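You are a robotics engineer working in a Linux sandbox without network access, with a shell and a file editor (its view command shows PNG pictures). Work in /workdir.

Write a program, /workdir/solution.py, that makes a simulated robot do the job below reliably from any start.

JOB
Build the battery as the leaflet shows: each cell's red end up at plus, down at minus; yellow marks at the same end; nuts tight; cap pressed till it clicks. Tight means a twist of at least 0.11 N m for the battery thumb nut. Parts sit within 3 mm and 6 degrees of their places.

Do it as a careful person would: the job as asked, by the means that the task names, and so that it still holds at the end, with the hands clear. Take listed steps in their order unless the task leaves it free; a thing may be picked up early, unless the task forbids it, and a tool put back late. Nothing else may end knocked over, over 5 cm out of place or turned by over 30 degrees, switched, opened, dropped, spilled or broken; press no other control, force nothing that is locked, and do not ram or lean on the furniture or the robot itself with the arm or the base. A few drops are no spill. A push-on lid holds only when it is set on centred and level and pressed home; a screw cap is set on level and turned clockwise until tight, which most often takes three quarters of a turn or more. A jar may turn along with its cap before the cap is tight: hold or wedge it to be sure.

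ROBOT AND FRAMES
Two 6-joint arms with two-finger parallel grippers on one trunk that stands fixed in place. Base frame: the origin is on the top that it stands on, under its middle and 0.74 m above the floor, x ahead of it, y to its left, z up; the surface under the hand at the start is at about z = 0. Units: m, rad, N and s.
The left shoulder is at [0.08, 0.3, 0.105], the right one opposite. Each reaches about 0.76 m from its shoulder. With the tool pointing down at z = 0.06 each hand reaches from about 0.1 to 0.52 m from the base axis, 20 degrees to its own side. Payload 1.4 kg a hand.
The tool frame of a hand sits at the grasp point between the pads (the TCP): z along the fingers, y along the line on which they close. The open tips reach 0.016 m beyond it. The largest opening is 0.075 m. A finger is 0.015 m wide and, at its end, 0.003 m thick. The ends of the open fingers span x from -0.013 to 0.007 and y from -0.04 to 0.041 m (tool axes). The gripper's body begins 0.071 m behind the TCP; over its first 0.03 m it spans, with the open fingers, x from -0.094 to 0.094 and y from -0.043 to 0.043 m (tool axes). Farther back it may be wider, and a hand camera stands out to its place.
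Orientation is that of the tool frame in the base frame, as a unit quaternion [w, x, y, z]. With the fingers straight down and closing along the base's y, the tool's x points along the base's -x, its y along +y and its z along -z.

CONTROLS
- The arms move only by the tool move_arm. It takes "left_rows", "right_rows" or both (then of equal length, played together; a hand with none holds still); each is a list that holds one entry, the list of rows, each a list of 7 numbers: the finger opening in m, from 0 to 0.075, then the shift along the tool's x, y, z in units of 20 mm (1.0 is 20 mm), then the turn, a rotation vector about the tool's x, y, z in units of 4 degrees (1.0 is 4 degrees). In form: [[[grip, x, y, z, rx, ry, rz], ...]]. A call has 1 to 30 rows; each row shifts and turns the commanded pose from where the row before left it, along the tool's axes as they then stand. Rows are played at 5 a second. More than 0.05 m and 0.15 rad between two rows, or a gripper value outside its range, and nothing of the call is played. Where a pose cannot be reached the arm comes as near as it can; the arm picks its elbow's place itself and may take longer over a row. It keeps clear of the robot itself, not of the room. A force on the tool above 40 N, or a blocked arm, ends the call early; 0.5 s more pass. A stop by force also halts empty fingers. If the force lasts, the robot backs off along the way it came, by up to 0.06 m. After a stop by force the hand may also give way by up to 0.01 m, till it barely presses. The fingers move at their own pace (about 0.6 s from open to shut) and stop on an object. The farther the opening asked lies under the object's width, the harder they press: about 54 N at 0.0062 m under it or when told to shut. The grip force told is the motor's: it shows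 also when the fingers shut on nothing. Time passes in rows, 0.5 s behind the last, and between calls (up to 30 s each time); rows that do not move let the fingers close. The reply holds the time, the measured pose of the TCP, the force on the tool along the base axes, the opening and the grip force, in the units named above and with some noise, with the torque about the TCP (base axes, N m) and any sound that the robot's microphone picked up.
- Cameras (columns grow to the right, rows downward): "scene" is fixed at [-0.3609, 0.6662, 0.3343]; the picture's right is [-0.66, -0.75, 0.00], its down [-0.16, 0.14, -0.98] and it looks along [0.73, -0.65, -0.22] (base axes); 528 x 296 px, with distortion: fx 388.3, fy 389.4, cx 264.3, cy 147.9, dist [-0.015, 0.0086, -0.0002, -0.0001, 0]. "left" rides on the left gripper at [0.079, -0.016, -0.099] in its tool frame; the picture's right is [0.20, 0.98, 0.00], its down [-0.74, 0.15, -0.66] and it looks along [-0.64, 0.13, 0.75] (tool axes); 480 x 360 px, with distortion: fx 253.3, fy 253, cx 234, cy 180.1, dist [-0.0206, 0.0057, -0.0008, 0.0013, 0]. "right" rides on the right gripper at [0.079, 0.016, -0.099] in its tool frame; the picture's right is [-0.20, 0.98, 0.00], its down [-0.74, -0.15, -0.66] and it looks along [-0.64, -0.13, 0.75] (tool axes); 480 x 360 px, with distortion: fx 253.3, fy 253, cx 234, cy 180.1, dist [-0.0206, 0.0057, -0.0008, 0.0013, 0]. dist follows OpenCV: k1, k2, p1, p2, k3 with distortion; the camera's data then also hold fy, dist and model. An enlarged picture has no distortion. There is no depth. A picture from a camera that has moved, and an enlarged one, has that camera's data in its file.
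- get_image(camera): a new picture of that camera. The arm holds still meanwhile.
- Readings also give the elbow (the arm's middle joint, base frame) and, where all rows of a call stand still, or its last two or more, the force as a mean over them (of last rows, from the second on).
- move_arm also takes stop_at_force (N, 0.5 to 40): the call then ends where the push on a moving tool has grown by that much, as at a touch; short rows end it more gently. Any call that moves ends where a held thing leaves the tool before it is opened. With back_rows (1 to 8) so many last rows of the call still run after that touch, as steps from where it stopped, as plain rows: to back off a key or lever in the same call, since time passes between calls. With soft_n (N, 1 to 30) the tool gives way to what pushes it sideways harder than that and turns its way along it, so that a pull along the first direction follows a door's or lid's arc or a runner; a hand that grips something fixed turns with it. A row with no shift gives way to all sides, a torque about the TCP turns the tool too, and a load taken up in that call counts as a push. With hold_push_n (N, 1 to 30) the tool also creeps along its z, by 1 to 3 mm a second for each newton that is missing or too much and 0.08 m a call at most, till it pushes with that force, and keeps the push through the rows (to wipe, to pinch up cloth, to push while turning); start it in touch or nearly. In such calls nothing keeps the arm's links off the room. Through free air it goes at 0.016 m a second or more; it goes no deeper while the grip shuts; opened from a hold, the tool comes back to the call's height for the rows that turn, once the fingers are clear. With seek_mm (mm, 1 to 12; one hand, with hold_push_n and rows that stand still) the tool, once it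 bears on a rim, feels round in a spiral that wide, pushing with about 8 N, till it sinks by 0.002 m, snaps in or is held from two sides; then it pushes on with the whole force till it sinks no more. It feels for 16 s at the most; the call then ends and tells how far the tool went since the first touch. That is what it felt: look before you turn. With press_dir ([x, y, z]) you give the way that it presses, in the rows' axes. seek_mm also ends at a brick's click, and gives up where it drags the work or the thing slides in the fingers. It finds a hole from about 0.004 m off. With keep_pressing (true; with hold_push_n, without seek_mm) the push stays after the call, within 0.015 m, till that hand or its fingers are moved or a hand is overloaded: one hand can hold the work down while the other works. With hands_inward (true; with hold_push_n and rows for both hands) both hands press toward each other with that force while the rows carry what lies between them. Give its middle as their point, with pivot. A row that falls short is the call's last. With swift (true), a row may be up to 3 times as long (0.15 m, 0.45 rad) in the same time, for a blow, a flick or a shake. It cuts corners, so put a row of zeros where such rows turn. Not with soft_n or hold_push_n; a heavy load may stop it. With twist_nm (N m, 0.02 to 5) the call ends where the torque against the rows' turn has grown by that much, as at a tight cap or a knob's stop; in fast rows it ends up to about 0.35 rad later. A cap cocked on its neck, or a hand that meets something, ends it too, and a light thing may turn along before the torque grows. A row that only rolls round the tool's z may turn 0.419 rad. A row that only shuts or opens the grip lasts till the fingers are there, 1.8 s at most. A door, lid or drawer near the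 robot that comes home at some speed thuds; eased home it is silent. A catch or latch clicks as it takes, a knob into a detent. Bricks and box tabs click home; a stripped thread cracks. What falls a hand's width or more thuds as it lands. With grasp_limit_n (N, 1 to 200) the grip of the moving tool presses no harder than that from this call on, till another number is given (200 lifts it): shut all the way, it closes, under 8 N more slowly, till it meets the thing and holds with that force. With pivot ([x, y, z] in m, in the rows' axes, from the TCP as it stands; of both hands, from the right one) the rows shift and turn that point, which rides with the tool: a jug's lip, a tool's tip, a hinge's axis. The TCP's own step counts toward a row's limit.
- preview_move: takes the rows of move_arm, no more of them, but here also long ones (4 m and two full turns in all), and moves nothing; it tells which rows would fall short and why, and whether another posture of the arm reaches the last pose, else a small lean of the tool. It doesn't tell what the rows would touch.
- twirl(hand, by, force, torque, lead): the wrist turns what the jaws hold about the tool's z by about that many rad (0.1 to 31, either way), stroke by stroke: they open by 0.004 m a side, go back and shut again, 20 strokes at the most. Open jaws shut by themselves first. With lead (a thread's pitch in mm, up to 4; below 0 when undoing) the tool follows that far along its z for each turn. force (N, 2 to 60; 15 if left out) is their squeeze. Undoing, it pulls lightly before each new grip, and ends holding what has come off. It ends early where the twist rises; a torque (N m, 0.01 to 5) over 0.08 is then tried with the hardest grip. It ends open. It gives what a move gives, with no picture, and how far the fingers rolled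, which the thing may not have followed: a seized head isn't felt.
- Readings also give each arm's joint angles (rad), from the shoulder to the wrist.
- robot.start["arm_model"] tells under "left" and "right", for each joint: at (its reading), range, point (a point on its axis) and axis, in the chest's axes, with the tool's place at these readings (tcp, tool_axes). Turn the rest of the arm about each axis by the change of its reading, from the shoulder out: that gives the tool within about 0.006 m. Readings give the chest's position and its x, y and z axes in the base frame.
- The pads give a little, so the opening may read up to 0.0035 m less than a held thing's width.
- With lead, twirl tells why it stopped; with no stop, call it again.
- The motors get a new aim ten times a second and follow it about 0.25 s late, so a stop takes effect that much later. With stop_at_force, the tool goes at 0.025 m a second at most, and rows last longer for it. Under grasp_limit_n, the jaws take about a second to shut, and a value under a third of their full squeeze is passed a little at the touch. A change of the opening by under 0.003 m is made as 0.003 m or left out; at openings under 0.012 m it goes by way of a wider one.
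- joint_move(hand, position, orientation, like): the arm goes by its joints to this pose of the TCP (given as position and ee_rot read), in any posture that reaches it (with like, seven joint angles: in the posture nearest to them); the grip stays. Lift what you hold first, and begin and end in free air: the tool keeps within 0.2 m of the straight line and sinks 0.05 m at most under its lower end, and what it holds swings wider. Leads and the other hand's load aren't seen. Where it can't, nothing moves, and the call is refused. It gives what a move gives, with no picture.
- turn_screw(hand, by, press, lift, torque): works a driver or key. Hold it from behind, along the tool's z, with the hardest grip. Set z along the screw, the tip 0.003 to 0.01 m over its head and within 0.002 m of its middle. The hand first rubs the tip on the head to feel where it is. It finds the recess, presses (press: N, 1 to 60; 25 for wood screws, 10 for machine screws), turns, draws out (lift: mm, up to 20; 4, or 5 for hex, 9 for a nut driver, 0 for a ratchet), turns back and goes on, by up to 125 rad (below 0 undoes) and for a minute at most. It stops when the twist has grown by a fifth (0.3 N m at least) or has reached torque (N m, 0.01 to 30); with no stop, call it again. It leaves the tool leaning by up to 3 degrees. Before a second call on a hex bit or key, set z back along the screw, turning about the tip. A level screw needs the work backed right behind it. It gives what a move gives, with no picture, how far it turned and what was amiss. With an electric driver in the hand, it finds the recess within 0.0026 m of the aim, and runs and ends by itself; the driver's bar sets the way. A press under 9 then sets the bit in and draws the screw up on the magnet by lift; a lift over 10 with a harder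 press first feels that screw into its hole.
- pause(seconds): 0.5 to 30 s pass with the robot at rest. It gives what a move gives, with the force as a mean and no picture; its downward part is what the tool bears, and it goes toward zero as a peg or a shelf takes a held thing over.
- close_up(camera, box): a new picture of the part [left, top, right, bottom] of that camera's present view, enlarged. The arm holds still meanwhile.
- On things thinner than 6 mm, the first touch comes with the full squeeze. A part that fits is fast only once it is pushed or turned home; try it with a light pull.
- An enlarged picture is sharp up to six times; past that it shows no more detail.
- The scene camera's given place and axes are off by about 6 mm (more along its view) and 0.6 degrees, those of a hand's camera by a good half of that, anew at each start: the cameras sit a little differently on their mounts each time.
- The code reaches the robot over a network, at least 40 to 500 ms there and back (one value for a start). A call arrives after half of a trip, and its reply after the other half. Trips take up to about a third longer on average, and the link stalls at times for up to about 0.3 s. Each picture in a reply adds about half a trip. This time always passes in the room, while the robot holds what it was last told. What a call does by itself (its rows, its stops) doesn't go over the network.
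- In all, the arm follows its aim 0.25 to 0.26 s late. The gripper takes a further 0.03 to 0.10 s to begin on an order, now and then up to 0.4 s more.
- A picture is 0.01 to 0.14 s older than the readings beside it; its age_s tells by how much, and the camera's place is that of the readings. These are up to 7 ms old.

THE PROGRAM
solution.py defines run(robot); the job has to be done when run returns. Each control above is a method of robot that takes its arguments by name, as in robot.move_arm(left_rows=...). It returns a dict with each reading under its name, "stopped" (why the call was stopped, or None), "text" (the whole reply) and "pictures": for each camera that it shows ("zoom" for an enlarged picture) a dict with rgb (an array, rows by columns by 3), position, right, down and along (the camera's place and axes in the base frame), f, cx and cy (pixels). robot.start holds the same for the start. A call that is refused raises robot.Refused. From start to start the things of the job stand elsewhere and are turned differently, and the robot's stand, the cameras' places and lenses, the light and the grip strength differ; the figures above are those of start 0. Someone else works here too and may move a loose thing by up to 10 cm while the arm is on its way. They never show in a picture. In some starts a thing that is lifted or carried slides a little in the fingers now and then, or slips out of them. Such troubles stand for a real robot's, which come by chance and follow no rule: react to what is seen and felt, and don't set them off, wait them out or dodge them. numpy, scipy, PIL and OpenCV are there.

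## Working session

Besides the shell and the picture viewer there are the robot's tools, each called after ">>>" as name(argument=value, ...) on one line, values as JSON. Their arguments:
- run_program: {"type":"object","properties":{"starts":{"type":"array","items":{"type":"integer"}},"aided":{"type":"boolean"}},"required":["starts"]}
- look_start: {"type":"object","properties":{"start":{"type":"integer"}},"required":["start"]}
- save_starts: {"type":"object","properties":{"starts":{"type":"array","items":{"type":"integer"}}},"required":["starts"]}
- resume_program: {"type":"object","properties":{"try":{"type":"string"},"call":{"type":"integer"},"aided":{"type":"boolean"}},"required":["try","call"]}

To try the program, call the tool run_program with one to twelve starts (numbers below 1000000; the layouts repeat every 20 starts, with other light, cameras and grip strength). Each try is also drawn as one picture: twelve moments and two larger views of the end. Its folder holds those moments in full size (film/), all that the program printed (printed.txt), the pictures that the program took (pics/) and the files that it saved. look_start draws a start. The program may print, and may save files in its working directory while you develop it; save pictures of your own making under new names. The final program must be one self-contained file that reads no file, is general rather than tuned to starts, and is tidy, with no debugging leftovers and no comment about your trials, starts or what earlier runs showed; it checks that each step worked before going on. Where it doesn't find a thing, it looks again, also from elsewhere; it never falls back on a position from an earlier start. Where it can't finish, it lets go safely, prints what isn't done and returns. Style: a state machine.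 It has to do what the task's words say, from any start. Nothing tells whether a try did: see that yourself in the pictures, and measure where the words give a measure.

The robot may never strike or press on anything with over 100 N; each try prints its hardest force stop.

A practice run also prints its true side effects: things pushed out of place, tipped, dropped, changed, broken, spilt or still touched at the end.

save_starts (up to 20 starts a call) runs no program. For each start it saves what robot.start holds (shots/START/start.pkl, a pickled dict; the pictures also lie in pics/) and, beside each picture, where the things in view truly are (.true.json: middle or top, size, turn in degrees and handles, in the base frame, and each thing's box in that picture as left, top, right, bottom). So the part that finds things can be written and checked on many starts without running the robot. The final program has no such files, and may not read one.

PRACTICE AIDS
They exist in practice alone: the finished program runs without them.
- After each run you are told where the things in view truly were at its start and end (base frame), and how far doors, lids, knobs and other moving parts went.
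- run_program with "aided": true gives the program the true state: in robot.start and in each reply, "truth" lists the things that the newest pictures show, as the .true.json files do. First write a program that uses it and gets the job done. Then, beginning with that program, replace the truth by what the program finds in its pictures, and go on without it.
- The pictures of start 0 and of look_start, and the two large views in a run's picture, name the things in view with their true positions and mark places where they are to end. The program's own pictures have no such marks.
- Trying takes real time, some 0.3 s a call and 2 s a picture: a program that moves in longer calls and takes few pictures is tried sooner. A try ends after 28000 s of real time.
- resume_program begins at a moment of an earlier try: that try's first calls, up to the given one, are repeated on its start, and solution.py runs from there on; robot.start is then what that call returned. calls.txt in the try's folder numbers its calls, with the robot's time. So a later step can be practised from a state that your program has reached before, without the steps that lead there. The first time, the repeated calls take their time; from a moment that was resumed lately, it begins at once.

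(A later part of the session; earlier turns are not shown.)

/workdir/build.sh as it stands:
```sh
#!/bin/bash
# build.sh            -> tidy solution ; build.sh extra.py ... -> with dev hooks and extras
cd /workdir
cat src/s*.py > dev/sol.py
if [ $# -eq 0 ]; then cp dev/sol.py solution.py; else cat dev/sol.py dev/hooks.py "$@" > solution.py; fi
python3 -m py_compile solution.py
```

```bash
cd /workdir && for s in 216 218 202 203 206 209 210; do echo "== $s"; ls -la --time-style=full-iso runs/074_start$s | awk '{print $5,$7,$9}' | head -12; ls runs/074_start$s/pics 2>/dev/null | wc -l; tail -n 3 runs/074_start$s/dev.txt 2>/dev/null | cut -c1-200; tail -n 2 runs/074_start$s/calls.txt 2>/dev/null | cut -c1-200; done; for s in 180 181 184 185 187 196; do ls -la --time-style=full-iso runs/073_start$s/film.png | awk '{print $7,$9}'; done
```

```text
== 216
  
4096 21:54:35.828403883 .
4096 19:52:01.580052304 ..
37813 00:00:00.000000000 calls.txt
4096 21:53:45.648401484 ck
27408 21:53:50.204401702 dev.txt
4096 21:54:35.668403875 film
1353658 00:00:00.000000000 film.png
197495924 21:53:50.176401700 log.pkl
36864 21:53:49.385782037 pics
33 21:53:50.020401693 printed.txt
144914 19:51:48.947533581 solution.py
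754
   #1727 refit cap 1.00 n55 [0.2, -0.9, 0.2] [0.2, 2.6, -1.2] 
  !! The battery is built.
end #1728 r7320
1727 2712.7 s close_up
1728 2714.7 s move_arm
== 218
  
4096 19:52:14.872052939 .
4096 19:52:01.580052304 ..
69632 21:42:06.049086646 .link
4096 20:08:35.424099816 ck
18255 20:52:09.672224793 dev.txt
20480 20:30:22.912162322 pics
0 19:51:50.008051750 printed.txt
144914 19:51:49.743399836 solution.py
486
   #1160 refit cradle 0.87 n456 [0.9, -0.2, -0.1] [0.3, -0.2, -0.5] 
    run 4.05 
   #1177 refit cradle 0.86 n462 [-0.2, -0.7, -0.1] [0.3, -0.3, -0.4] 
== 202
  
4096 19:52:25.796053461 .
4096 19:52:01.580052304 ..
69632 21:42:07.233244020 .link
4096 20:13:07.436112820 ck
48296 20:26:24.852150941 dev.txt
20480 20:11:35.152108408 pics
0 19:52:01.568052303 printed.txt
144914 19:52:01.247788529 solution.py
540
   plan thumb nut l0(20,12) l0(29,16)
   #1185 move_arm {} {'stops so far': 1}
   #1186 move_arm {} {'stops so far': 1}
== 203
  
4096 19:52:25.212053433 .
4096 19:52:01.580052304 ..
69632 21:42:06.480364368 .link
4096 20:27:02.364152734 ck
17969 21:42:06.416368056 dev.txt
20480 20:54:31.600231578 pics
0 19:52:01.645096581 printed.txt
144914 19:52:01.305215695 solution.py
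496
choose_part #1304 t1817 r2098 dust cap
bed_down #1304 t1817 r2098 
   #1309 refit cradle 0.85 n422 [-0.1, 1.2, -0.4] [0.1, -0.1, 0.1] 
== 206
  
4096 19:52:27.528053544 .
4096 19:52:01.580052304 ..
69632 21:42:06.580368064 .link
4096 21:05:22.204262681 ck
17234 21:42:06.572368064 dev.txt
20480 21:06:42.176266504 pics
0 19:52:01.928052320 printed.txt
144914 19:52:01.596443779 solution.py
474
release #1144 t2028 r4096 
check #1147 t2067 r4396 
   #1148 refit cradle 0.97 n145 [-1.1, -0.1, 0.2] [-0.6, -0.4, 0.1] 
== 209
  
4096 19:52:14.456052919 .
4096 19:52:01.580052304 ..
69632 21:42:06.507217998 .link
4096 20:07:53.012097788 ck
16987 21:42:06.492368060 dev.txt
20480 21:06:42.156266503 pics
0 19:51:49.871352537 printed.txt
144914 19:51:49.585261771 solution.py
628
   #1265 refit cradle 0.95 n241 [0.4, 0.8, -0.3] [-0.2, -0.2, 0.5] 
    run 4.19 
   #1282 refit cradle 0.95 n241 [-1.1, -0.9, -0.2] [-0.2, -0.4, 0.4] 
== 210
  
4096 22:07:22.304440525 .
4096 19:52:01.580052304 ..
52961 00:00:00.000000000 calls.txt
4096 22:06:09.572437048 ck
37085 22:06:14.236437271 dev.txt
4096 22:07:21.332440479 film
1273897 00:00:00.000000000 film.png
235850615 22:06:14.204437270 log.pkl
36864 22:06:13.143708271 pics
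33 22:06:14.029696462 printed.txt
144914 19:51:49.346494285 solution.py
898
   #2384 refit cap 1.00 n43 [0.4, 0.2, 0.1] [-1.1, -0.8, 0.2] 
  !! The battery is built.
end #2385 r8064
2384 3750.5 s close_up
2385 3753.3 s move_arm
00:00:00.000000000 runs/073_start180/film.png
00:00:00.000000000 runs/073_start181/film.png
00:00:00.000000000 runs/073_start184/film.png
00:00:00.000000000 runs/073_start185/film.png
00:00:00.000000000 runs/073_start187/film.png
00:00:00.000000000 runs/073_start196/film.png
```

```bash
cd /workdir && ./build.sh && wc -l solution.py && awk 'length>120' solution.py | head -3; grep -n 'open(\|pickle\|dev.txt\|truth' solution.py | head
```

```text
2722 solution.py
2153:    def open(arm, opening):
2168:        self.open(arm, opening)
2539:        self.hands.open(arm, self.stance.opening)
```

```bash
cd /workdir && for s in 218 202 203 206 209; do echo "== $s"; grep '!!' runs/074_start$s/dev.txt | cut -c1-220; done; echo; grep -n -v 'stops so far\|refit' runs/074_start202/dev.txt | tail -n 50 | cut -c1-200; echo; grep -c 'stops so far' runs/074_start202/dev.txt; tail -n 25 runs/074_start202/dev.txt | cut -c1-200; cat dev/hooks.py | head -70
```

```text
== 218
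  !! Setback: the cell is no longer where it was.
  !! Setback: the link bar 2 did not go in.
  !! Setback: the link bar 2 did not go in.
  !! Setback: the link bar 2 did not go in.
  !! Setback: the link bar 2 did not go in.
== 202
  !! Setback: the right arm was kept from its goal.
  !! Setback: the right arm was kept from its goal.
  !! Setback: the right arm was stopped in row 20 (right hand): the arm was blocked; the commanded pose is now the measured one.
== 203
  !! Setback: the cell lies otherwise than was thought.
== 206
  !! Setback: the cell 2 did not go in.
  !! Setback: the cell lies otherwise than was thought.
  !! Setback: the link bar is no longer where it was.
== 209
  !! Setback: there is no free way for the left arm.
  !! Setback: the left arm was kept from its goal.
  !! Setback: the thumb nut is no longer where it was.

816:insert #911 t1289 r753 
829:   spiral True 1 [-0.2, 0.1, -1.9, 0.8]
837:   spiral True 2 [0.8, 0.3, -2.5, -1.6]
842:   sink left 0.0 F 2.6
843:release #934 t1316 r769 
847:check #937 t1320 r771 
850:choose_part #939 t1320 r772 thumb nut 1
851:take #939 t1320 r772 
852:   plan thumb nut r15(39,-10) r15(20,14) l0(20,14) l0(27,26)
867:   #954 hold nut 0.96 n47 [0.5, 0.7, 0.3] [0.3, 0.6, -0.1] 
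868:carry #954 t1348 r788 
869:   plan thumb nut r15(20,14) l0(20,14) l0(27,26)
872:   #957 hold nut 0.89 n47 [0.4, 0.7, 0.3] [0.4, 0.6, -0.1] 
878:   sink left -1.3 F -1.2
885:take #968 t1367 r797 
886:   plan thumb nut l0(20,14) l0(27,26)
899:   #981 hold nut 0.57 n46 [-0.3, 0.8, -0.3] [0.0, -0.2, -0.0] 
900:carry #981 t1390 r807 
901:   plan thumb nut l0(27,26)
904:   #984 hold nut 0.50 n46 [-0.4, 0.8, -0.2] [-0.1, -0.2, -0.0] 
907:gauge #986 t1398 r812 
913:   sink left -2.1 F 3.6
915:   #993 hold nut 0.54 n46 [-0.4, 0.7, -0.3] [-0.1, -0.3, -0.0] 
916:   gauge -1.1 F 3.6
920:insert #996 t1408 r823 
933:   sink left 0.8 F 5.0
934:start_thread #1008 t1420 r831 
937:    run 4.19 
943:release #1015 t1433 r843 
947:check #1018 t1436 r844 
950:choose_part #1020 t1436 r845 thumb nut 2
951:run_down #1020 t1436 r845 
970:    run 4.2 
988:    run 4.19 
1004:    run 4.19 
1021:    run 4.19 
1041:    run 4.18 
1057:    run 4.19 
1075:    run 4.19 
1090:    run 2.92 
1095:choose_part #1155 t1666 r1032 thumb nut 2
1096:take #1155 t1666 r1032 
1097:   plan thumb nut r15(40,-15) r15(20,12) l0(20,12) l0(29,16)
1111:   #1169 hold nut 0.96 n47 [-0.2, -0.4, -0.1] [-0.2, 0.5, 0.1] 
1112:carry #1169 t1691 r1059 
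1113:   plan thumb nut r15(20,12) l0(20,12) l0(29,16)
1116:   #1172 hold nut 0.87 n46 [-0.3, -0.4, -0.0] [-0.1, 0.6, 0.0] 
1123:   sink left -1.7 F 3.6
1130:take #1184 t1737 r1263 
1131:   plan thumb nut l0(20,12) l0(29,16)

763
   #1167 move_arm {} {'stops so far': 1}
   #1168 move_arm {} {'stops so far': 1}
   #1169 hold nut 0.96 n47 [-0.2, -0.4, -0.1] [-0.2, 0.5, 0.1] 
carry #1169 t1691 r1059 
   plan thumb nut r15(20,12) l0(20,12) l0(29,16)
   #1170 move_arm {} {'stops so far': 1}
   #1171 move_arm {} {'stops so far': 1}
   #1172 hold nut 0.87 n46 [-0.3, -0.4, -0.0] [-0.1, 0.6, 0.0] 
   #1173 move_arm {} {'stops so far': 1}
   #1174 move_arm {} {'stops so far': 1}
   #1175 move_arm {} {'stops so far': 1}
   #1176 move_arm {} {'stops so far': 1}
   #1177 move_arm {} {'stops so far': 1}
   #1178 move_arm {} {'stops so far': 1}
   sink left -1.7 F 3.6
   #1179 move_arm {} {'stops so far': 1}
   #1180 move_arm {} {'stops so far': 1}
   #1181 move_arm {} {'stops so far': 1}
   #1182 move_arm {} {'stops so far': 1}
   #1183 move_arm {} {'stops so far': 1}
   #1184 move_arm {} {'stops so far': 1}
take #1184 t1737 r1263 
   plan thumb nut l0(20,12) l0(29,16)
   #1185 move_arm {} {'stops so far': 1}
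   #1186 move_arm {} {'stops so far': 1}


# ---- dev only
import pickle, time, os, sys, traceback, functools
np.set_printoptions(precision=4,suppress=True,linewidth=200)
LOGF=open('dev.txt','w'); T0=time.time(); REC=[None]
def say(*a): print(*a,file=LOGF,flush=True)
def r1(v,s=MM,d=1): return np.round(np.asarray(v)/s,d).tolist()
class Rec:
    def __init__(s,robot,n0=0): s.r=robot; s.log=[('start',{},robot.start)]; s.start=robot.start; s.Refused=robot.Refused; s.truth=None; s.n=n0; s.views=[]; REC[0]=s
    def __getattr__(s,n):
        if n.startswith('__'): raise AttributeError(n)
        def f(**k):
            s.n+=1
            try: r=getattr(s.r,n)(**k)
            except s.Refused as e:
                s.log.append((n,k,{'refused':str(e)})); say('  REFUSED',s.n,e); raise
            s.log.append((n,k,r)); s.truth=r.get('truth',s.truth)
            opts={a:b for a,b in k.items() if not a.endswith('_rows') and a not in('camera','box')}
            extra={a:b for a,b in r.items() if b and not a.startswith(('left','right','chest')) and a not in('t','pictures','truth','text')}
            if 'torque grew' in str(extra): extra={}
            if extra or (opts and list(opts) not in (['stop_at_force'],['twist_nm'])): say('   #%d'%s.n,n,opts,str(extra)[:330])
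            return r
        return f
    def save(s): pickle.dump(s.log,open('log.pkl','wb'))
KINDS={k.name:k for k in globals().copy().values() if isinstance(k,Kind)}
class Pk(pickle.Pickler):
    def persistent_id(s,o):
        if isinstance(o,Kind): return ('kind',o.name)
        if isinstance(o,Rec): return ('rec',)
        if isinstance(o,Step): return ('step',STEPS.index(o))
        if isinstance(o,View): return ('none',)
        if isinstance(o,type) and globals().get(o.__name__) is o: return ('class',o.__name__)
class Upk(pickle.Unpickler):
    def persistent_load(s,p): return KINDS[p[1]] if p[0]=='kind' else STEPS[p[1]] if p[0]=='step' else REC[0] if p[0]=='rec' else globals()[p[1]] if p[0]=='class' else None
def dump(o,f):
    with open(f,'wb') as h: Pk(h,protocol=4).dump(o)
def wrap(cls,name,before=None,after=None):
    f=getattr(cls,name)
    @functools.wraps(f)
    def g(*a,**k):
        if before: before(*a,**k)
        r=f(*a,**k)
        if after: after(r,*a,**k)
        return r
    setattr(cls,name,g)
def print(*a,**k):
    import builtins
    if 'file' not in k: say('  !!',*a)
    if 'file' not in k and sys.exc_info()[0] not in (None,Setback): say(traceback.format_exc()); builtins.print('EXCEPTION',a[0])
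    if 'file' in k or not str(a[0]).startswith('Setback') or LOUD: builtins.print(*a,**k)
    else:
        SB.append(a[0])
        if len(SB)>=STOP[0] and len(set(SB[-STOP[0]:]))==1: builtins.print('ABORT',a[0]); raise Abort
class Abort(BaseException): pass
LOUD=0; SB=[]; STOP=[5]
def _state(name):
    def before(job):
        rec=REC[0]
        say('%s #%d t%.0f r%.0f'%(name,rec.n,job.link.reading['t'],time.time()-T0),job.step.name if job.step and name in('choose_part',) else '')
        if name not in('survey',):
            os.makedirs('ck',exist_ok=True); rd=job.link.reading; job.link.reading=None; gr=job.eyes.green; job.eyes.green=(gr*100).astype(np.int8); tr=job.__dict__.pop('state',None)
            dump((job,name),'ck/%d.pkl'%rec.n); job.link.reading=rd; job.eyes.green=gr
            if tr: job.state=tr
    wrap(Job,name,before)
FITS=[]
wrap(Fit,'__init__',after=lambda r,f,*a,**k: FITS.append(f) or (len(FITS)>20 and FITS.pop(0)))
def _refit(r,eyes,view,things,pivot,*sp):
    f=FITS[-1]; say('   #%d refit %s %.2f n%d'%(REC[0].n,things[0].kind.name.split()[-1],r,f.count),r1(f.step[:3]),r1(f.step[3:6],DEG),'wide' if len(FITS)>1 and FITS[-2].things is things else '')
    REC[0].views.append((REC[0].n,things[0].kind.name,view.tool.copy(),view.pose.copy(),view.arm.gap,[(t.kind.name,t.pose.copy(),t in things) for t in eyes.room.things]))
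```

```bash
cd /workdir && cat src/s8_job.py
```

```text
# ---------------------------------------------------------------------------------------------
# The job

class Step:
    """A part and its place on the cradle; heights are those of the part's underside.

    The part comes by way of a spot aside of its place to the height where it enters.  A small part
    is first rested on a ledge there.  The fingers have room down to the release height.
    """

    def __init__(self, name, kind, at, seat, entry, aside, ledge=0, release=None, upturned=False):
        self.name, self.kind, self.aside, self.ledge = name, kind, np.r_[aside, 0] * MM, ledge * MM
        self.seat, self.entry, self.release = seat * MM, entry * MM, (release or seat) * MM
        self.base = frame(np.r_[at, 0] * MM)
        if upturned:
            self.base = self.base @ frame(kind.high[2] * EZ, math.pi * EX)

    def place(self, cradle, height):
        return cradle.pose @ frame(height * EZ) @ self.base


STEPS = [
    *[Step(f'cell {number + 1}', CELL, (x, y), 4, CRADLE_TOP, (0, 1.6 * y), release=17.5, upturned=not is_plus((x, y)))
      for number, (x, y) in enumerate(POCKETS)],
    Step('top holder', HOLDER, (0, 0), 67, ROD_TOP, (0, 45)),
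    *[Step(f'link bar {number + 1}', BAR, (-12.5, y), 77, 81, (0, 0.75 * y), ledge=81, release=78.5)
      for number, y in enumerate((12.5, -12.5))],
    Step('terminal block', BLOCK, (22, 0), 77, 81, (13, 0), ledge=81),
    Step('cover', COVER, (0, 0), 81, 99, (0, 45)),
    *[Step(f'thumb nut {number + 1}', NUT, (x, 0), 91, ROD_TOP, (aside, 0), ledge=91)
      for number, (x, aside) in enumerate(((ROD_X, -55), (-ROD_X, 25)))],
    Step('dust cap', CAP, (22, 0), 91, 99, (-25, 0), ledge=91)]
HIDDEN_BY = {HOLDER: (CELL,), COVER: (BAR, BLOCK)}
NUT_STEPS = [step for step in STEPS if step.kind is NUT]
THREAD_START, THREAD_PITCH = 94.4 * MM, 0.7 * MM
LEAST_RUN, RUN_DOWN, BED_DOWN, MOST_RUN = 28.0, 36.3, 40.3, 60.0
FIRM_STOPS = 2
CAP_SNAP = 93 * MM
NUT_OPENING = 0.029
SEARCH_REACH = 5.5 * MM
HOVER = 0.109
DITHER = np.array([(0, 0, 0), (0, 0, 0), (1, 0, 0), (-1, 0, 0), (0, 1, 0), (0, -1, 0)]) * MM
PATIENCE = 14
TROUBLES = Setback, ArithmeticError, LookupError, ValueError


class Job:
    """The state machine: each state does its work and gives the next one."""

    def __init__(self, robot):
        self.link = Link(robot)
        self.arms = self.link.arms
        self.room = Room(self.arms)
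        self.eyes = Eyes(self.link, self.room)
        self.planner = Planner(self.room, self.eyes)
        self.hands = Hands(self.room, self.eyes)
        self.cradle = self.part = self.stance = None
        self.placed, self.unchecked, self.put_off = {}, [], []
        self.turned, self.stops, self.bedded = {}, {}, set()
        self.surveyed = self.cradle_placed = self.cradle_lost = False
        self.setbacks, self.misses, self.rightings = Counter(), Counter(), Counter()

    @property
    def build(self):
        return [self.cradle, *self.placed.values()]

    @property
    def step(self):
        return next((step for step in STEPS if step not in self.placed), None)

    @property
    def holder(self):
        return next((arm for arm in self.arms if arm.held), None)

    def run(self, state=None):
        state = state or self.survey
        while state:
            try:
                state = state()
            except TROUBLES as setback:
                print(f'Setback: {setback}.')
                self.setbacks[self.step] += 1
                state = self.recover if self.setbacks[self.step] < PATIENCE else self.give_up

    def survey(self):
        """Looks round from high up, maps the fixtures and finds the cradle."""
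        for arm in self.arms:
            for swing in (arm.home[0], 35 * DEG, 75 * DEG):
                arm.follow([arm.joints, np.r_[swing, RAISED]])
                self.eyes.shoot(arm)
            arm.follow([arm.joints, arm.home])
        self.room.things = []
        self.eyes.map_fixtures()
        likely = sorted((guess for view in self.eyes.wide_views for guess in guesses(view, CRADLE, on_level)),
                        key=lambda guess: -guess[0])
        for view in self.eyes.sweep([pose[:3, 3] for _, pose in likely[:2]] or [0.3 * EX]):
            found = detect(view, CRADLE, self.room.besides(), on_level, self.room.doubt)
            if found:
                self.cradle = found[0]
                self.room.things.append(self.cradle)
                return self.calibrate
        raise Setback('the cradle was not found')

    def calibrate(self):
        self.eyes.calibration.forget_place(self.cradle.pose)
        by_nearness = sorted(self.arms, key=lambda arm: length(arm.foot - self.cradle.middle))
        for arms, count, doubt in ((by_nearness, 3, 0.015), (by_nearness[::-1], 6, 0.005)):
            for arm in arms:
                self.eyes.calibrate(arm, self.cradle, count)
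            self.eyes.map_fixtures()
            self.room.doubt = doubt
        self.eyes.refit_trays()
        self.surveyed = True
        return self.take_stock

    def take_stock(self):
        self.eyes.search([tray.middle for tray in self.room.of_kind(KIT_TRAY, CELL_TRAY)], PARTS)
        return self.choose_part

    def place_cradle(self):
        """Draws the empty cradle a little nearer if a rod stands at the edge of reach."""
        place = self.planner.handier_place(self.cradle)
        way = place and self.planner.search(self.cradle, [Place(self.cradle.pose), place], None)
        if way:
            self.surveyed = False
            try:
                self.hands.seize(self.cradle, way[0])
                self.hands.lift(self.cradle, way[0])
                self.hands.set_down(way[1])
            finally:
                self.hands.lower(way[0].arm)
            self.sight_build(way[0].arm)
        self.surveyed = self.cradle_placed = True
        return self.choose_part

    def choose_part(self):
        """Picks what is to be done next, and the loose part for it."""
        if not self.cradle_placed:
            return self.place_cradle
        if len(self.stops) < len(self.turned):
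            return self.run_down
        if len(self.stops) == len(NUT_STEPS) and min(self.stops.values()) < FIRM_STOPS:
            return self.tighten if len(self.bedded) == len(NUT_STEPS) else self.bed_down
        if not self.step:
            return self.finish
        kind = self.step.kind
        if kind in self.eyes.lacking():
            self.eyes.search([(self.part or self.cradle).middle], [kind], examinations=12)
        loose = [thing for thing in self.room.of_kind(kind) if thing not in self.build]
        if not loose:
            self.eyes.mirages.clear()
            raise Setback(f'no {kind.name} was found')
        up = self.step.base[:3, 2]
        self.part = min(loose, key=lambda thing: (self.put_off.count(thing),
                                                  length(thing.middle - self.cradle.middle) - thing.pose[:3, 2] @ up))
        if self.part.doubtful:
            return self.examine
        return self.right if self.part.has_fallen else self.take

    def examine(self):
        """Makes sure how a part lies that is in doubt."""
        found = self.eyes.examine(self.part.kind, self.part.middle, [self.part])
        if not found:
            self.eyes.forget(self.part)
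            raise Setback(f'the {self.part.kind.name} is not where it seemed to be')
        self.part.pose, self.part.doubtful = found.pose, False
        place = self.step.place(self.cradle, self.step.seat)
        if self.part.kind is CELL and self.part.strays_from(place) < 4 * MM:
            self.part.pose, self.placed[self.step] = place, self.part
        return self.choose_part

    def right(self):
        """Turns a small part that has fallen over by one face towards upright."""
        way = self.planner.way_to_right(self.part)
        if not way:
            return self.free
        self.part.doubtful = True
        self.hands.seize(self.part, way[0])
        self.hands.lift(self.part, way[0])
        self.hands.set_down(way[1])
        self.part.doubtful = True
        self.rightings[self.step] += 1
        return self.choose_part if self.rightings[self.step] < PATIENCE else self.give_up

    def take(self):
        way = self.planner.plan(self.part, self.goal(self.step))
        if not way:
            return self.free
        self.hands.seize(self.part, way[0])
        return self.carry if self.hands.lift(self.part, way[0]) else self.prise

    def free(self):
        """Leaves a part that no hand can grip for later; then pushes it into the open, or else searches anew."""
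        self.put_off.append(self.part)
        self.part.doubtful = True
        tries = self.put_off.count(self.part)
        if tries > 1:
            stance = tries < 6 and self.planner.stance_to_nudge(self.part)
            if stance:
                self.hands.nudge(self.part, stance)
            else:
                self.eyes.forget(self.part)
        raise Setback(f'no way was found to grip the {self.part.kind.name}')

    def prise(self):
        """Frees a cell that is wedged between a socket and the rim of its tray."""
        self.put_off.append(self.part)
        stance, side = self.planner.stance_to_rock(self.part)
        self.hands.seize(self.part, stance)
        self.hands.rock(stance.arm, self.part, side)
        if not self.hands.lift(self.part, stance):
            raise Setback('the cell is still wedged in its tray')
        return self.carry

    def carry(self):
        """Brings the held part to the cradle, or sets it down where it can be taken anew."""
        arm, keeps_missing = self.holder, self.misses[self.step] % 4 == 3
        way = self.planner.plan(self.part, self.goal(self.step), regrasp=keeps_missing or arm.holds_askew)
        if not way:
            self.hands.set_down(self.planner.put_aside(arm))
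            self.part.doubtful = True
            raise Setback(f'no way was found to bring the {self.part.kind.name} to its place')
        self.stance = way[0]
        if len(way) > 1:
            self.hands.set_down(self.stance)
            self.misses[self.step] += keeps_missing
            return self.examine if keeps_missing else self.take
        self.hands.go(arm, shifted(self.stance.tool, self.stance.place.offsets[-1]))
        self.hands.check_hold(arm)
        self.sight_build(arm)
        self.hands.check_stance(self.stance, self.tool_at(self.step.release))
        arm.settle(shifted(self.tool_at(self.step.entry + 9 * MM), self.aside(self.step)), 3 * MM, 2)
        return self.gauge if self.step.ledge else self.insert

    def gauge(self):
        """Rests a small part on the build, since a picture alone leaves its distance in doubt."""
        arm, step, aside = self.holder, self.step, self.aside(self.step)
        arm.glide(shifted(self.tool_at(step.ledge + 4 * MM), aside))
        arm.sink(self.height() - step.ledge, 4, beyond=6 * MM)
        self.sight_build(arm)
        self.eyes.measure_hold(arm)
        self.eyes.gauge_hold(arm, self.height() - step.ledge)
        arm.ease()
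        arm.settle(shifted(self.tool_at(step.entry + 9 * MM), aside), 3 * MM, 2)
        return self.insert

    def insert(self):
        """Lines the part up with its place and feels it in."""
        arm, step = self.holder, self.step
        arm.settle(self.tool_at(step.entry + 9 * MM), 1.5 * MM)
        if step.kind is NUT:
            self.hands.turn(arm, self.part.middle, WIND_BACK, self.build)
        arm.steer(self.tool_at(step.entry + 4 * MM))
        if step.kind not in PLATES:
            self.sight_build(arm)
        arm.steer(self.tool_at(step.entry + 0.5 * MM) @ frame(DITHER[self.misses[step] % len(DITHER)]), 1.2 * MM)
        fingers_land = step.entry - apply(inverse(arm.hold), TIP_Z * EZ)[2]
        depths = {CELL: (step.release, 0), BAR: (np.clip(fingers_land + 0.5 * MM, step.seat, step.release), 3 * MM),
                  NUT: (THREAD_START, 2 * MM), CAP: (CAP_SNAP, 2 * MM)}
        depth, beyond = depths.get(step.kind, (step.seat, 3 * MM))
        if arm.sink(self.height() - depth, 4, beyond, SEARCH_REACH) > (4 if step.kind is NUT else 2) * MM:
            self.miss()
        return {NUT: self.start_thread, CAP: self.press}.get(step.kind, self.release)

    def start_thread(self):
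        """Turns the nut on to its rod under a light push, and tries it with a light pull."""
        arm, step = self.holder, self.step
        self.turned[step] = self.hands.turn(arm, self.part.middle, START, self.build)[0]
        heights = []
        for rise in (0, 7 * MM):
            arm.rise(rise)
            self.sight_build(arm)
            heights.append(self.height())
        if heights[1] - heights[0] > 2 * MM:
            del self.turned[step]
            self.miss()
        arm.glide(shifted(arm.pose, -5 * MM * EZ), 2 * MM)
        return self.release

    def press(self):
        """Pushes the cap down, harder each time, till it clicks."""
        arm, clicks = self.holder, self.link.clicks
        for push in (14, 24, 34):
            joints = arm.joints
            arm.shift_push(joints, 0, push)
            arm.shift_push(joints, push, 0)
            if self.link.clicks > clicks:
                return self.release
        self.miss()

    def release(self):
        """Lets go of the part.  It is to be checked, and so are all that the next one will hide."""
        arm, step = self.holder, self.step
        self.hands.open(arm, self.stance.opening)
        self.part.pose, self.placed[step] = step.place(self.cradle, self.seat(step)), self.part
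        hidden = HIDDEN_BY.get(self.step and self.step.kind, ())
        self.unchecked = [other for other in self.placed if other is step or other.kind in hidden]
        self.hands.back_off(arm, 0.02)
        return self.check

    def check(self):
        """Makes sure that a part on the build sits in its place."""
        step = self.unchecked[-1]
        is_in_place = self.is_in_place(step)
        self.unchecked.remove(step)
        if not is_in_place:
            self.placed.pop(step).doubtful = True
            self.turned.pop(step, None)
            raise Setback(f'the {step.name} does not sit in its place')
        for arm in self.arms:
            arm.barred.clear()
        return self.check if self.unchecked else self.choose_part

    def run_down(self):
        """Turns a nut till it is just short of the cover, which a single nut would tilt."""
        step = next(step for step in self.turned if step not in self.stops)
        stance, stalls = self.reach_nut(step), 0
        while self.turned[step] < RUN_DOWN and stalls < 3:
            angle, resisted = self.turn_nut(step, stance, RUN, RUN_DOWN + 0.15 - self.turned[step])
            stalls = stalls + 1 if resisted or angle < 0.3 else 0
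        self.hands.let_go(stance.arm, NUT_OPENING, 0.02)
        if self.turned[step] < LEAST_RUN:
            raise Setback(f'the {step.name} does not run down')
        self.stops[step] = 0
        return self.choose_part

    def bed_down(self):
        """Turns the nuts on by turns while the fingertips press the cover down, so that no play is left under it."""
        step = min((step for step in NUT_STEPS if step not in self.bedded), key=self.turned.get)
        stance = self.reach_nut(step)
        if self.turn_nut(step, stance, BED)[1] or self.turned[step] > BED_DOWN:
            self.bedded.add(step)
        self.hands.let_go(stance.arm, NUT_OPENING, 0.02)
        return self.choose_part

    def tighten(self):
        """Twists the nuts slowly and by turns, with the fingertips clear of the cover, till each stands fast twice."""
        step = min(self.stops, key=self.stops.get)
        if self.turned[step] > MOST_RUN:
            return self.give_up
        stance = self.reach_nut(step)
        resisted = self.turn_nut(step, stance, CREEP)[1]
        stops = self.stops.pop(step)
        self.stops[step] = stops + 1 if resisted else 0
        self.hands.let_go(stance.arm, NUT_OPENING, 0.02)
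        return self.choose_part

    def finish(self):
        """Looks over the parts on top once more, and parks the arms."""
        astray = [step.name for step in STEPS[-4:] if not self.is_in_place(step)]
        for arm in self.arms:
            self.room.park(arm)
        print('Not in place: ' + ', '.join(astray) if astray else 'The battery is built.')

    def recover(self):
        """Gets the hands clear, and goes on from what is held and what is known."""
        if self.holder and self.step in self.turned:
            return self.release
        for arm in self.arms:
            self.hands.clear(arm)
        if not self.surveyed:
            for arm in self.arms:
                self.room.park(arm)
            return self.survey
        if self.cradle_lost:
            self.eyes.find_build(self.build)
            self.cradle_lost = False
        if self.unchecked:
            return self.check
        return self.carry if self.holder else self.choose_part

    def give_up(self):
        """Sets down what is held, parks the arms and tells what is left."""
        for arm in self.arms:
            try:
                if arm.held and self.step in self.turned:
                    self.hands.let_go(arm, NUT_OPENING)
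                self.hands.clear(arm)
                if arm.held:
                    self.hands.set_down(self.planner.put_aside(arm))
                self.room.park(arm)
            except TROUBLES as setback:
                print(f'Setback: {setback}.')
        left = [step.name for step in STEPS if step not in self.placed]
        left += [f'tightening {step.name}' for step in NUT_STEPS if self.stops.get(step, 0) < FIRM_STOPS]
        print('Not done:', ', '.join(left))

    def aside(self, step):
        """From a part's place to the spot that it comes by; a plate comes from the side of the nearer arm."""
        aside = self.cradle.pose[:3, :3] @ step.aside
        if step.kind in PLATES:
            aside *= np.sign(aside @ min((arm.foot - self.cradle.middle for arm in self.arms), key=length))
        return aside

    def goal(self, step):
        rise, aside = (step.entry - step.release) * EZ, self.aside(step)
        offsets = [rise + 3 * MM * EZ, rise + 9 * MM * EZ + aside]
        if step.kind is not CELL:
            offsets.append((HOVER - step.release) * EZ + aside)
        return Place(step.place(self.cradle, step.release), 0, offsets, 8 * DEG, (2.5 * MM,))

    def seat(self, step):
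        """The height at which a part that is let go comes to rest."""
        if step in self.turned:
            return max(step.seat, THREAD_START - THREAD_PITCH * self.turned[step] / (2 * math.pi))
        return step.seat

    def tool_at(self, height):
        """The tool pose that holds the part over its place."""
        place = self.part.kind.alike(self.step.place(self.cradle, height), self.part.pose)
        return place @ inverse(self.holder.hold)

    def height(self):
        return self.holder.pose[2, 3] - self.tool_at(0)[2, 3]

    def sight_build(self, arm):
        if not self.eyes.track_build(self.eyes.shoot(arm, apply(self.cradle.pose, CRADLE.corners)), self.build):
            self.cradle_lost = True
            raise Setback('the cradle is no longer where it was')

    def is_in_place(self, step):
        """Whether a part on the build shows at its place, from where the hand is or else from elsewhere."""
        arm, part, tried = self.stance.arm, self.placed[step], []
        for _ in range(4):
            part.pose = step.place(self.cradle, self.seat(step))
            if tried or length(arm.pose[:3, 3] - part.middle) > 0.1:
                points = np.r_[apply(self.cradle.pose, CRADLE.corners), apply(part.pose, part.kind.corners)]
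                view = self.eyes.look(points, self.build, near=0.24, avoid=tried)
                arm = view.arm if view else arm
            tried.append(apply(arm.pose, arm.camera[:3, 3]))
            self.sight_build(arm)
            place = part.pose
            view = self.eyes.shoot(arm, around(part.middle, part.kind.radius + 0.005))
            support = self.eyes.refit(view, [part], frame(part.middle), spread(0.5, 1.5), spread(4, 8))
            tilted = part.kind in (BAR, BLOCK) and lean(inverse(place) @ part.pose) > 3.5 * DEG
            if support > (0.6 if part.kind is CELL else 0) and part.strays_from(place) < 2.5 * MM and not tilted:
                part.pose = place
                return True
        return False

    def miss(self):
        self.misses[self.step] += 1
        raise Setback(f'the {self.step.name} did not go in')

    def nut_of(self, step):
        nut = self.placed[step]
        nut.pose = NUT.alike(step.place(self.cradle, self.seat(step)), nut.pose)
        return nut

    def reach_nut(self, step):
        """Brings an open hand over a nut that is on its rod."""
        stance = self.planner.stance_to_turn(self.nut_of(step))
        stance.arm.set_grip(NUT_OPENING)
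        self.hands.go(stance.arm, backed_off(stance.tool, 0.02))
        return stance

    def turn_nut(self, step, stance, stroke, most=np.inf):
        """Takes a new grip on a nut and turns it by one stroke; gives the angle and whether it resisted."""
        arm, hold = stance.arm, inverse(stance.tool) @ stance.place.pose

        def tool(height):
            return shifted(NUT.alike(self.nut_of(step).pose, arm.pose @ hold) @ inverse(hold), height * EZ)

        arm.settle(tool(14 * MM), 2.5 * MM)
        self.hands.turn(arm, self.nut_of(step).middle, WIND_BACK, self.build)
        self.sight_build(arm)
        arm.settle(tool(8 * MM), 2 * MM, 2)
        arm.settle(tool(stroke.rise), 0.8 * MM)
        self.hands.grip(arm, self.nut_of(step), stance.width, NUT_OPENING)
        angle, resisted = self.hands.turn(arm, apply(arm.pose, hold[:3, 3]), stroke, self.build, most)
        self.turned[step] += angle
        arm.set_grip(NUT_OPENING)
        return angle, resisted


def run(robot):
    Job(robot).run()
```

```bash
cd /workdir && n=$(grep -n 'link bar 2' runs/074_start218/dev.txt | head -1 | cut -d: -f1); sed -n "${n},+125p" runs/074_start218/dev.txt | cut -c1-150; echo ......; grep -n -B9 -A5 '!!' runs/074_start202/dev.txt | grep -v 'stops so far.: 1}$' | cut -c1-260 | head -70; echo ......;  grep -n -B6 -A4 '!! Setback: the left arm was kept\|no free way' runs/074_start209/dev.txt | cut -c1-200
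```

```text
choose_part #656 t934 r551 link bar 2
take #656 t934 r551 
   plan link bar r1(38,-58) r0(31,-21)
   #659 refit bar 0.94 n72 [-0.4, 2.7, -4.3] [0.1, -1.3, 0.0] wide
   #671 hold bar 0.89 n35 [-1.2, -1.6, -0.4] [-0.7, -0.2, 0.6] 
carry #671 t954 r560 
   plan link bar r1(31,-21)
   #674 hold bar 0.97 n35 [-0.6, -1.3, -0.7] [0.6, -0.7, -0.2] 
   #675 refit cradle 0.80 n430 [-0.0, 0.2, -0.3] [-0.1, -0.1, 0.3] 
gauge #676 t964 r567 
   sink left -2.0 F 5.3
   #681 refit cradle 0.77 n379 [0.4, 0.3, -0.5] [0.1, -0.4, -0.2] 
   #682 hold bar 1.00 n27 [-0.8, -1.4, -0.5] [0.4, -0.7, -0.3] 
   gauge -1.8 F 5.3
insert #684 t971 r572 
   #692 refit cradle 0.78 n363 [-0.4, -0.3, -0.6] [-0.2, -0.4, -0.1] 
   spiral False 10 [-1.0, -0.2, 0.1, 0.9]
   sink left 2.5 F 7.3
  !! Setback: the link bar 2 did not go in.
recover #707 t1011 r607 
carry #709 t1014 r610 
   plan link bar r1(31,-21)
   #712 hold bar 0.95 n38 [-0.1, 0.1, 0.0] [0.1, 0.5, 0.1] 
   #713 refit cradle 0.81 n411 [-0.4, -0.1, -0.6] [0.3, -0.3, 0.2] 
gauge #714 t1019 r614 
   sink left 0.5 F 4.3
   #719 refit cradle 0.74 n383 [-0.2, -0.0, -0.8] [0.5, -0.6, -0.1] wide
   #720 hold bar 1.00 n38 [-0.1, 0.1, 0.1] [0.2, 0.5, -0.1] 
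   gauge 0.8 F 4.3
insert #723 t1028 r621 
   #730 refit cradle 0.74 n370 [-0.9, -0.4, -0.9] [0.3, -0.4, 0.1] wide
   spiral False 10 [-0.2, -0.1, -0.2, 3.0]
   sink left 2.0 F 4.8
  !! Setback: the link bar 2 did not go in.
recover #746 t1068 r658 
carry #748 t1071 r661 
   plan link bar r0(31,-21)
   #751 hold bar 1.00 n38 [0.1, 0.0, -0.1] [0.1, -0.1, 0.2] 
   #752 refit cradle 0.81 n413 [-0.3, -0.8, -0.8] [0.2, -0.5, 0.0] 
gauge #754 t1077 r664 
   sink left 0.1 F 3.3
   #758 refit cradle 0.75 n382 [-0.5, 0.0, -1.0] [0.2, -0.5, -0.1] wide
   #759 hold bar 1.00 n38 [0.1, 0.0, -0.1] [0.0, -0.2, 0.1] 
   gauge 0.3 F 3.3
insert #762 t1085 r671 
   #768 refit cradle 0.74 n366 [-0.1, -0.5, -1.0] [0.1, -0.5, -0.1] wide
   spiral False 10 [0.3, 0.5, 0.0, 1.6]
   sink left 2.3 F 3.5
  !! Setback: the link bar 2 did not go in.
recover #785 t1125 r706 
carry #787 t1128 r709 
   plan link bar r1(26,-35) r0(26,-35) r0(31,-21)
   #790 hold bar 0.97 n38 [0.1, -0.0, -0.1] [-0.1, -0.3, 0.1] 
   sink left -1.2 F 5.5
examine #802 t1149 r718 
   #808 examined [264.0, -348.0, 5.0] link bar 0.87 at [263.0, -348.0, 5.0] lean 0
choose_part #808 t1160 r728 link bar 2
take #808 t1160 r728 
   plan link bar r0(26,-35) r0(31,-21)
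   #811 refit bar 1.00 n71 [-0.3, -0.5, -0.1] [-0.4, 0.3, 0.4] 
   #821 hold bar 0.97 n38 [0.2, -0.2, 0.1] [0.1, 0.5, -0.2] 
carry #821 t1182 r735 
   plan link bar r1(31,-21)
   #824 hold bar 1.00 n38 [0.1, -0.1, 0.1] [0.2, 0.6, -0.1] 
   #825 refit cradle 0.81 n418 [-0.6, -0.6, -0.9] [0.3, -0.4, -0.0] 
gauge #826 t1188 r740 
   sink left 0.3 F 7.2
   #830 refit cradle 0.75 n390 [-0.3, 0.2, -1.0] [0.4, -0.5, 0.1] 
   #831 hold bar 1.00 n38 [0.1, -0.1, 0.2] [0.5, 0.9, -0.4] 
   gauge 0.5 F 7.2
insert #834 t1196 r746 
   #840 refit cradle 0.74 n370 [0.2, -1.2, -0.9] [0.3, -0.4, -0.0] wide
   spiral False 10 [-0.7, -0.5, 0.1, -0.3]
   sink left 2.0 F 2.6
  !! Setback: the link bar 2 did not go in.
recover #857 t1236 r778 
carry #859 t1240 r781 
   plan link bar r1(31,-22)
   #862 hold bar 0.97 n37 [0.1, -0.0, -0.1] [0.0, -0.2, 0.4] 
   #863 refit cradle 0.79 n421 [-1.0, 0.5, -0.9] [0.2, -0.4, -0.1] 
gauge #865 t1246 r784 
   sink left 0.1 F 4.3
   #869 refit cradle 0.76 n386 [-0.4, 0.1, -1.1] [0.3, -0.6, 0.1] 
   #870 hold bar 1.00 n37 [0.1, -0.0, -0.1] [0.0, -0.3, 0.3] 
   gauge 0.2 F 4.3
insert #872 t1252 r790 
   #877 refit cradle 0.75 n374 [-0.7, -0.2, -0.9] [0.3, -0.3, -0.0] wide
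   spiral False 10 [0.3, -0.3, -0.0, 1.4]
   sink left 1.8 F 2.4
release #895 t1292 r824 
check #899 t1297 r826 
   #900 refit cradle 0.74 n457 [-0.8, -0.3, -0.6] [0.1, -0.3, 0.2] wide
   #901 refit bar 1.00 n44 [-0.1, -0.6, -0.1] [-0.4, -2.0, 0.2] 
choose_part #901 t1297 r828 terminal block
take #901 t1297 r828 
   plan terminal block r30(61,-42) r30(22,-49) r0(22,-49) r0(34,-19)
   #904 refit block 1.00 n96 [1.7, -1.1, -2.3] [-0.7, 0.7, -0.1] 
   #913 hold block 0.69 n68 [-0.3, 0.4, -0.2] [-0.3, -0.0, 0.1] 
carry #913 t1315 r836 
   plan terminal block r30(22,-49) r0(22,-49) r0(34,-19)
   #916 hold block 0.91 n67 [-0.3, 0.2, -0.1] [1.1, -0.5, 0.3] 
   sink left -0.3 F 4.5
take #929 t1338 r846 
   plan terminal block r0(22,-49) r0(34,-19)
   #932 refit block 0.79 n113 [0.6, 1.2, -0.1] [0.1, 0.6, 0.7] 
   #942 hold block 1.00 n48 [-0.3, 0.5, -0.1] [1.2, -0.7, 0.4] 
carry #942 t1352 r851 
   plan terminal block r2(34,-19)
   #945 hold block 0.96 n48 [-0.5, 0.0, -0.1] [0.3, -0.0, 0.3] 
   #946 refit cradle 0.83 n599 [-0.4, 0.8, -0.1] [-0.1, -0.1, -0.1] 
gauge #947 t1362 r857 
   sink left 0.3 F 3.0
   #952 refit cradle 0.82 n608 [0.4, -0.3, -0.4] [-0.2, -0.2, -0.1] 
   #953 hold block 1.00 n48 [-0.6, -0.0, 0.1] [0.2, -0.1, 0.2] 
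   gauge 0.4 F 3.0
insert #956 t1370 r862 
   #963 refit cradle 0.79 n604 [-0.0, 0.4, -0.5] [-0.1, -0.2, 0.0] 
   sink left -0.4 F 4.0
release #968 t1382 r869 
check #972 t1387 r871 
   #973 refit cradle 0.80 n640 [-0.9, 0.2, 0.4] [-0.2, -0.3, -0.0] 
   #974 refit block 1.00 n62 [0.0, -0.3, 0.1] [0.4, 1.6, -0.1] 
check #974 t1387 r872 
   #975 refit cradle 0.80 n640 [-0.3, 0.2, 0.3] [-0.2, -0.3, -0.0] 
   #976 refit bar 0.98 n45 [-0.3, -0.2, 0.0] [0.3, -0.1, 0.3] 
check #976 t1387 r873 
......
1-survey #0 t0 r0 
2-calibrate #16 t31 r22 
3:  !! Setback: the right arm was kept from its goal.
4-recover #31 t60 r38 
5-survey #32 t66 r39 
6-calibrate #48 t97 r63 
7:  !! Setback: the right arm was kept from its goal.
8-recover #94 t176 r122 
9-survey #95 t181 r123 
10-calibrate #111 t216 r150 
11-take_stock #170 t330 r224 
12-   stock cradle(283,209,48)0.70 tray(314,-72,5)0.00 tray(284,409,10)0.00 holder(271,-24,12)0.85 cover(360,-10,10)0.83 block(336,-113,17)0.77 bar(293,-168,10)0.97 cap(281,-116,10)1.00 nut(402,-151,10)1.00 nut(395,-103,10)0.99 cell(199,369,35)0.91 cell(265,34
--
38-   #258 hold cell 0.89 n134 [-0.2, 0.8, -0.5] [0.4, 0.2, -0.6] 
39-   sink left -0.1 F 1.9
40-take #270 t461 r298 
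41-   plan cell r30(36,14) r60(22,11) l0(22,11) l0(30,21)
42-   #274 refit cell 0.98 n134 [-0.2, -2.0, -2.0] [-0.6, 0.1, -0.2] 
43-   #283 hold cell 0.90 n61 [-0.6, 0.5, -0.1] [0.1, 0.1, 0.2] 
44-carry #283 t480 r306 
45-   plan cell r60(22,11) l0(22,11) l0(30,21)
46-   #284 move_arm {} {'stopped': 'stopped in row 20 (right hand): the arm was blocked; the commanded pose is now the measured one', 'stops so far': 1, 'stopped in row 20 (right hand)': 'the arm was blocked; the commanded pose is now the measured one'}
47:  !! Setback: the right arm was stopped in row 20 (right hand): the arm was blocked; the commanded pose is now the measured one.
48-recover #284 t486 r310 
50-carry #285 t487 r311 
51-   plan cell r60(22,11) l0(22,11) l0(30,21)
......
193-check #793 t1245 r668 
194-   #794 refit cradle 0.95 n482 [-1.1, -0.1, -0.4] [-0.2, 0.0, -0.8] 
195-   #795 refit holder 0.99 n361 [0.2, -0.1, -0.0] [0.5, -0.0, -0.0] 
196-choose_part #795 t1245 r670 link bar 1
197-take #795 t1245 r670 
198-   plan link bar l2(12,-19) l0(30,7)
199:  !! Setback: there is no free way for the left arm.
200-recover #796 t1248 r677 
201-choose_part #797 t1256 r679 link bar 1
202-take #797 t1256 r679 
203-   plan link bar l2(12,-19) l0(30,7)
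204:  !! Setback: the left arm was kept from its goal.
205-recover #799 t1264 r686 
206-choose_part #800 t1266 r687 link bar 1
207-take #800 t1266 r687 
208-   plan link bar r29(12,-19) r30(25,0) l0(25,0) l0(30,7)
```

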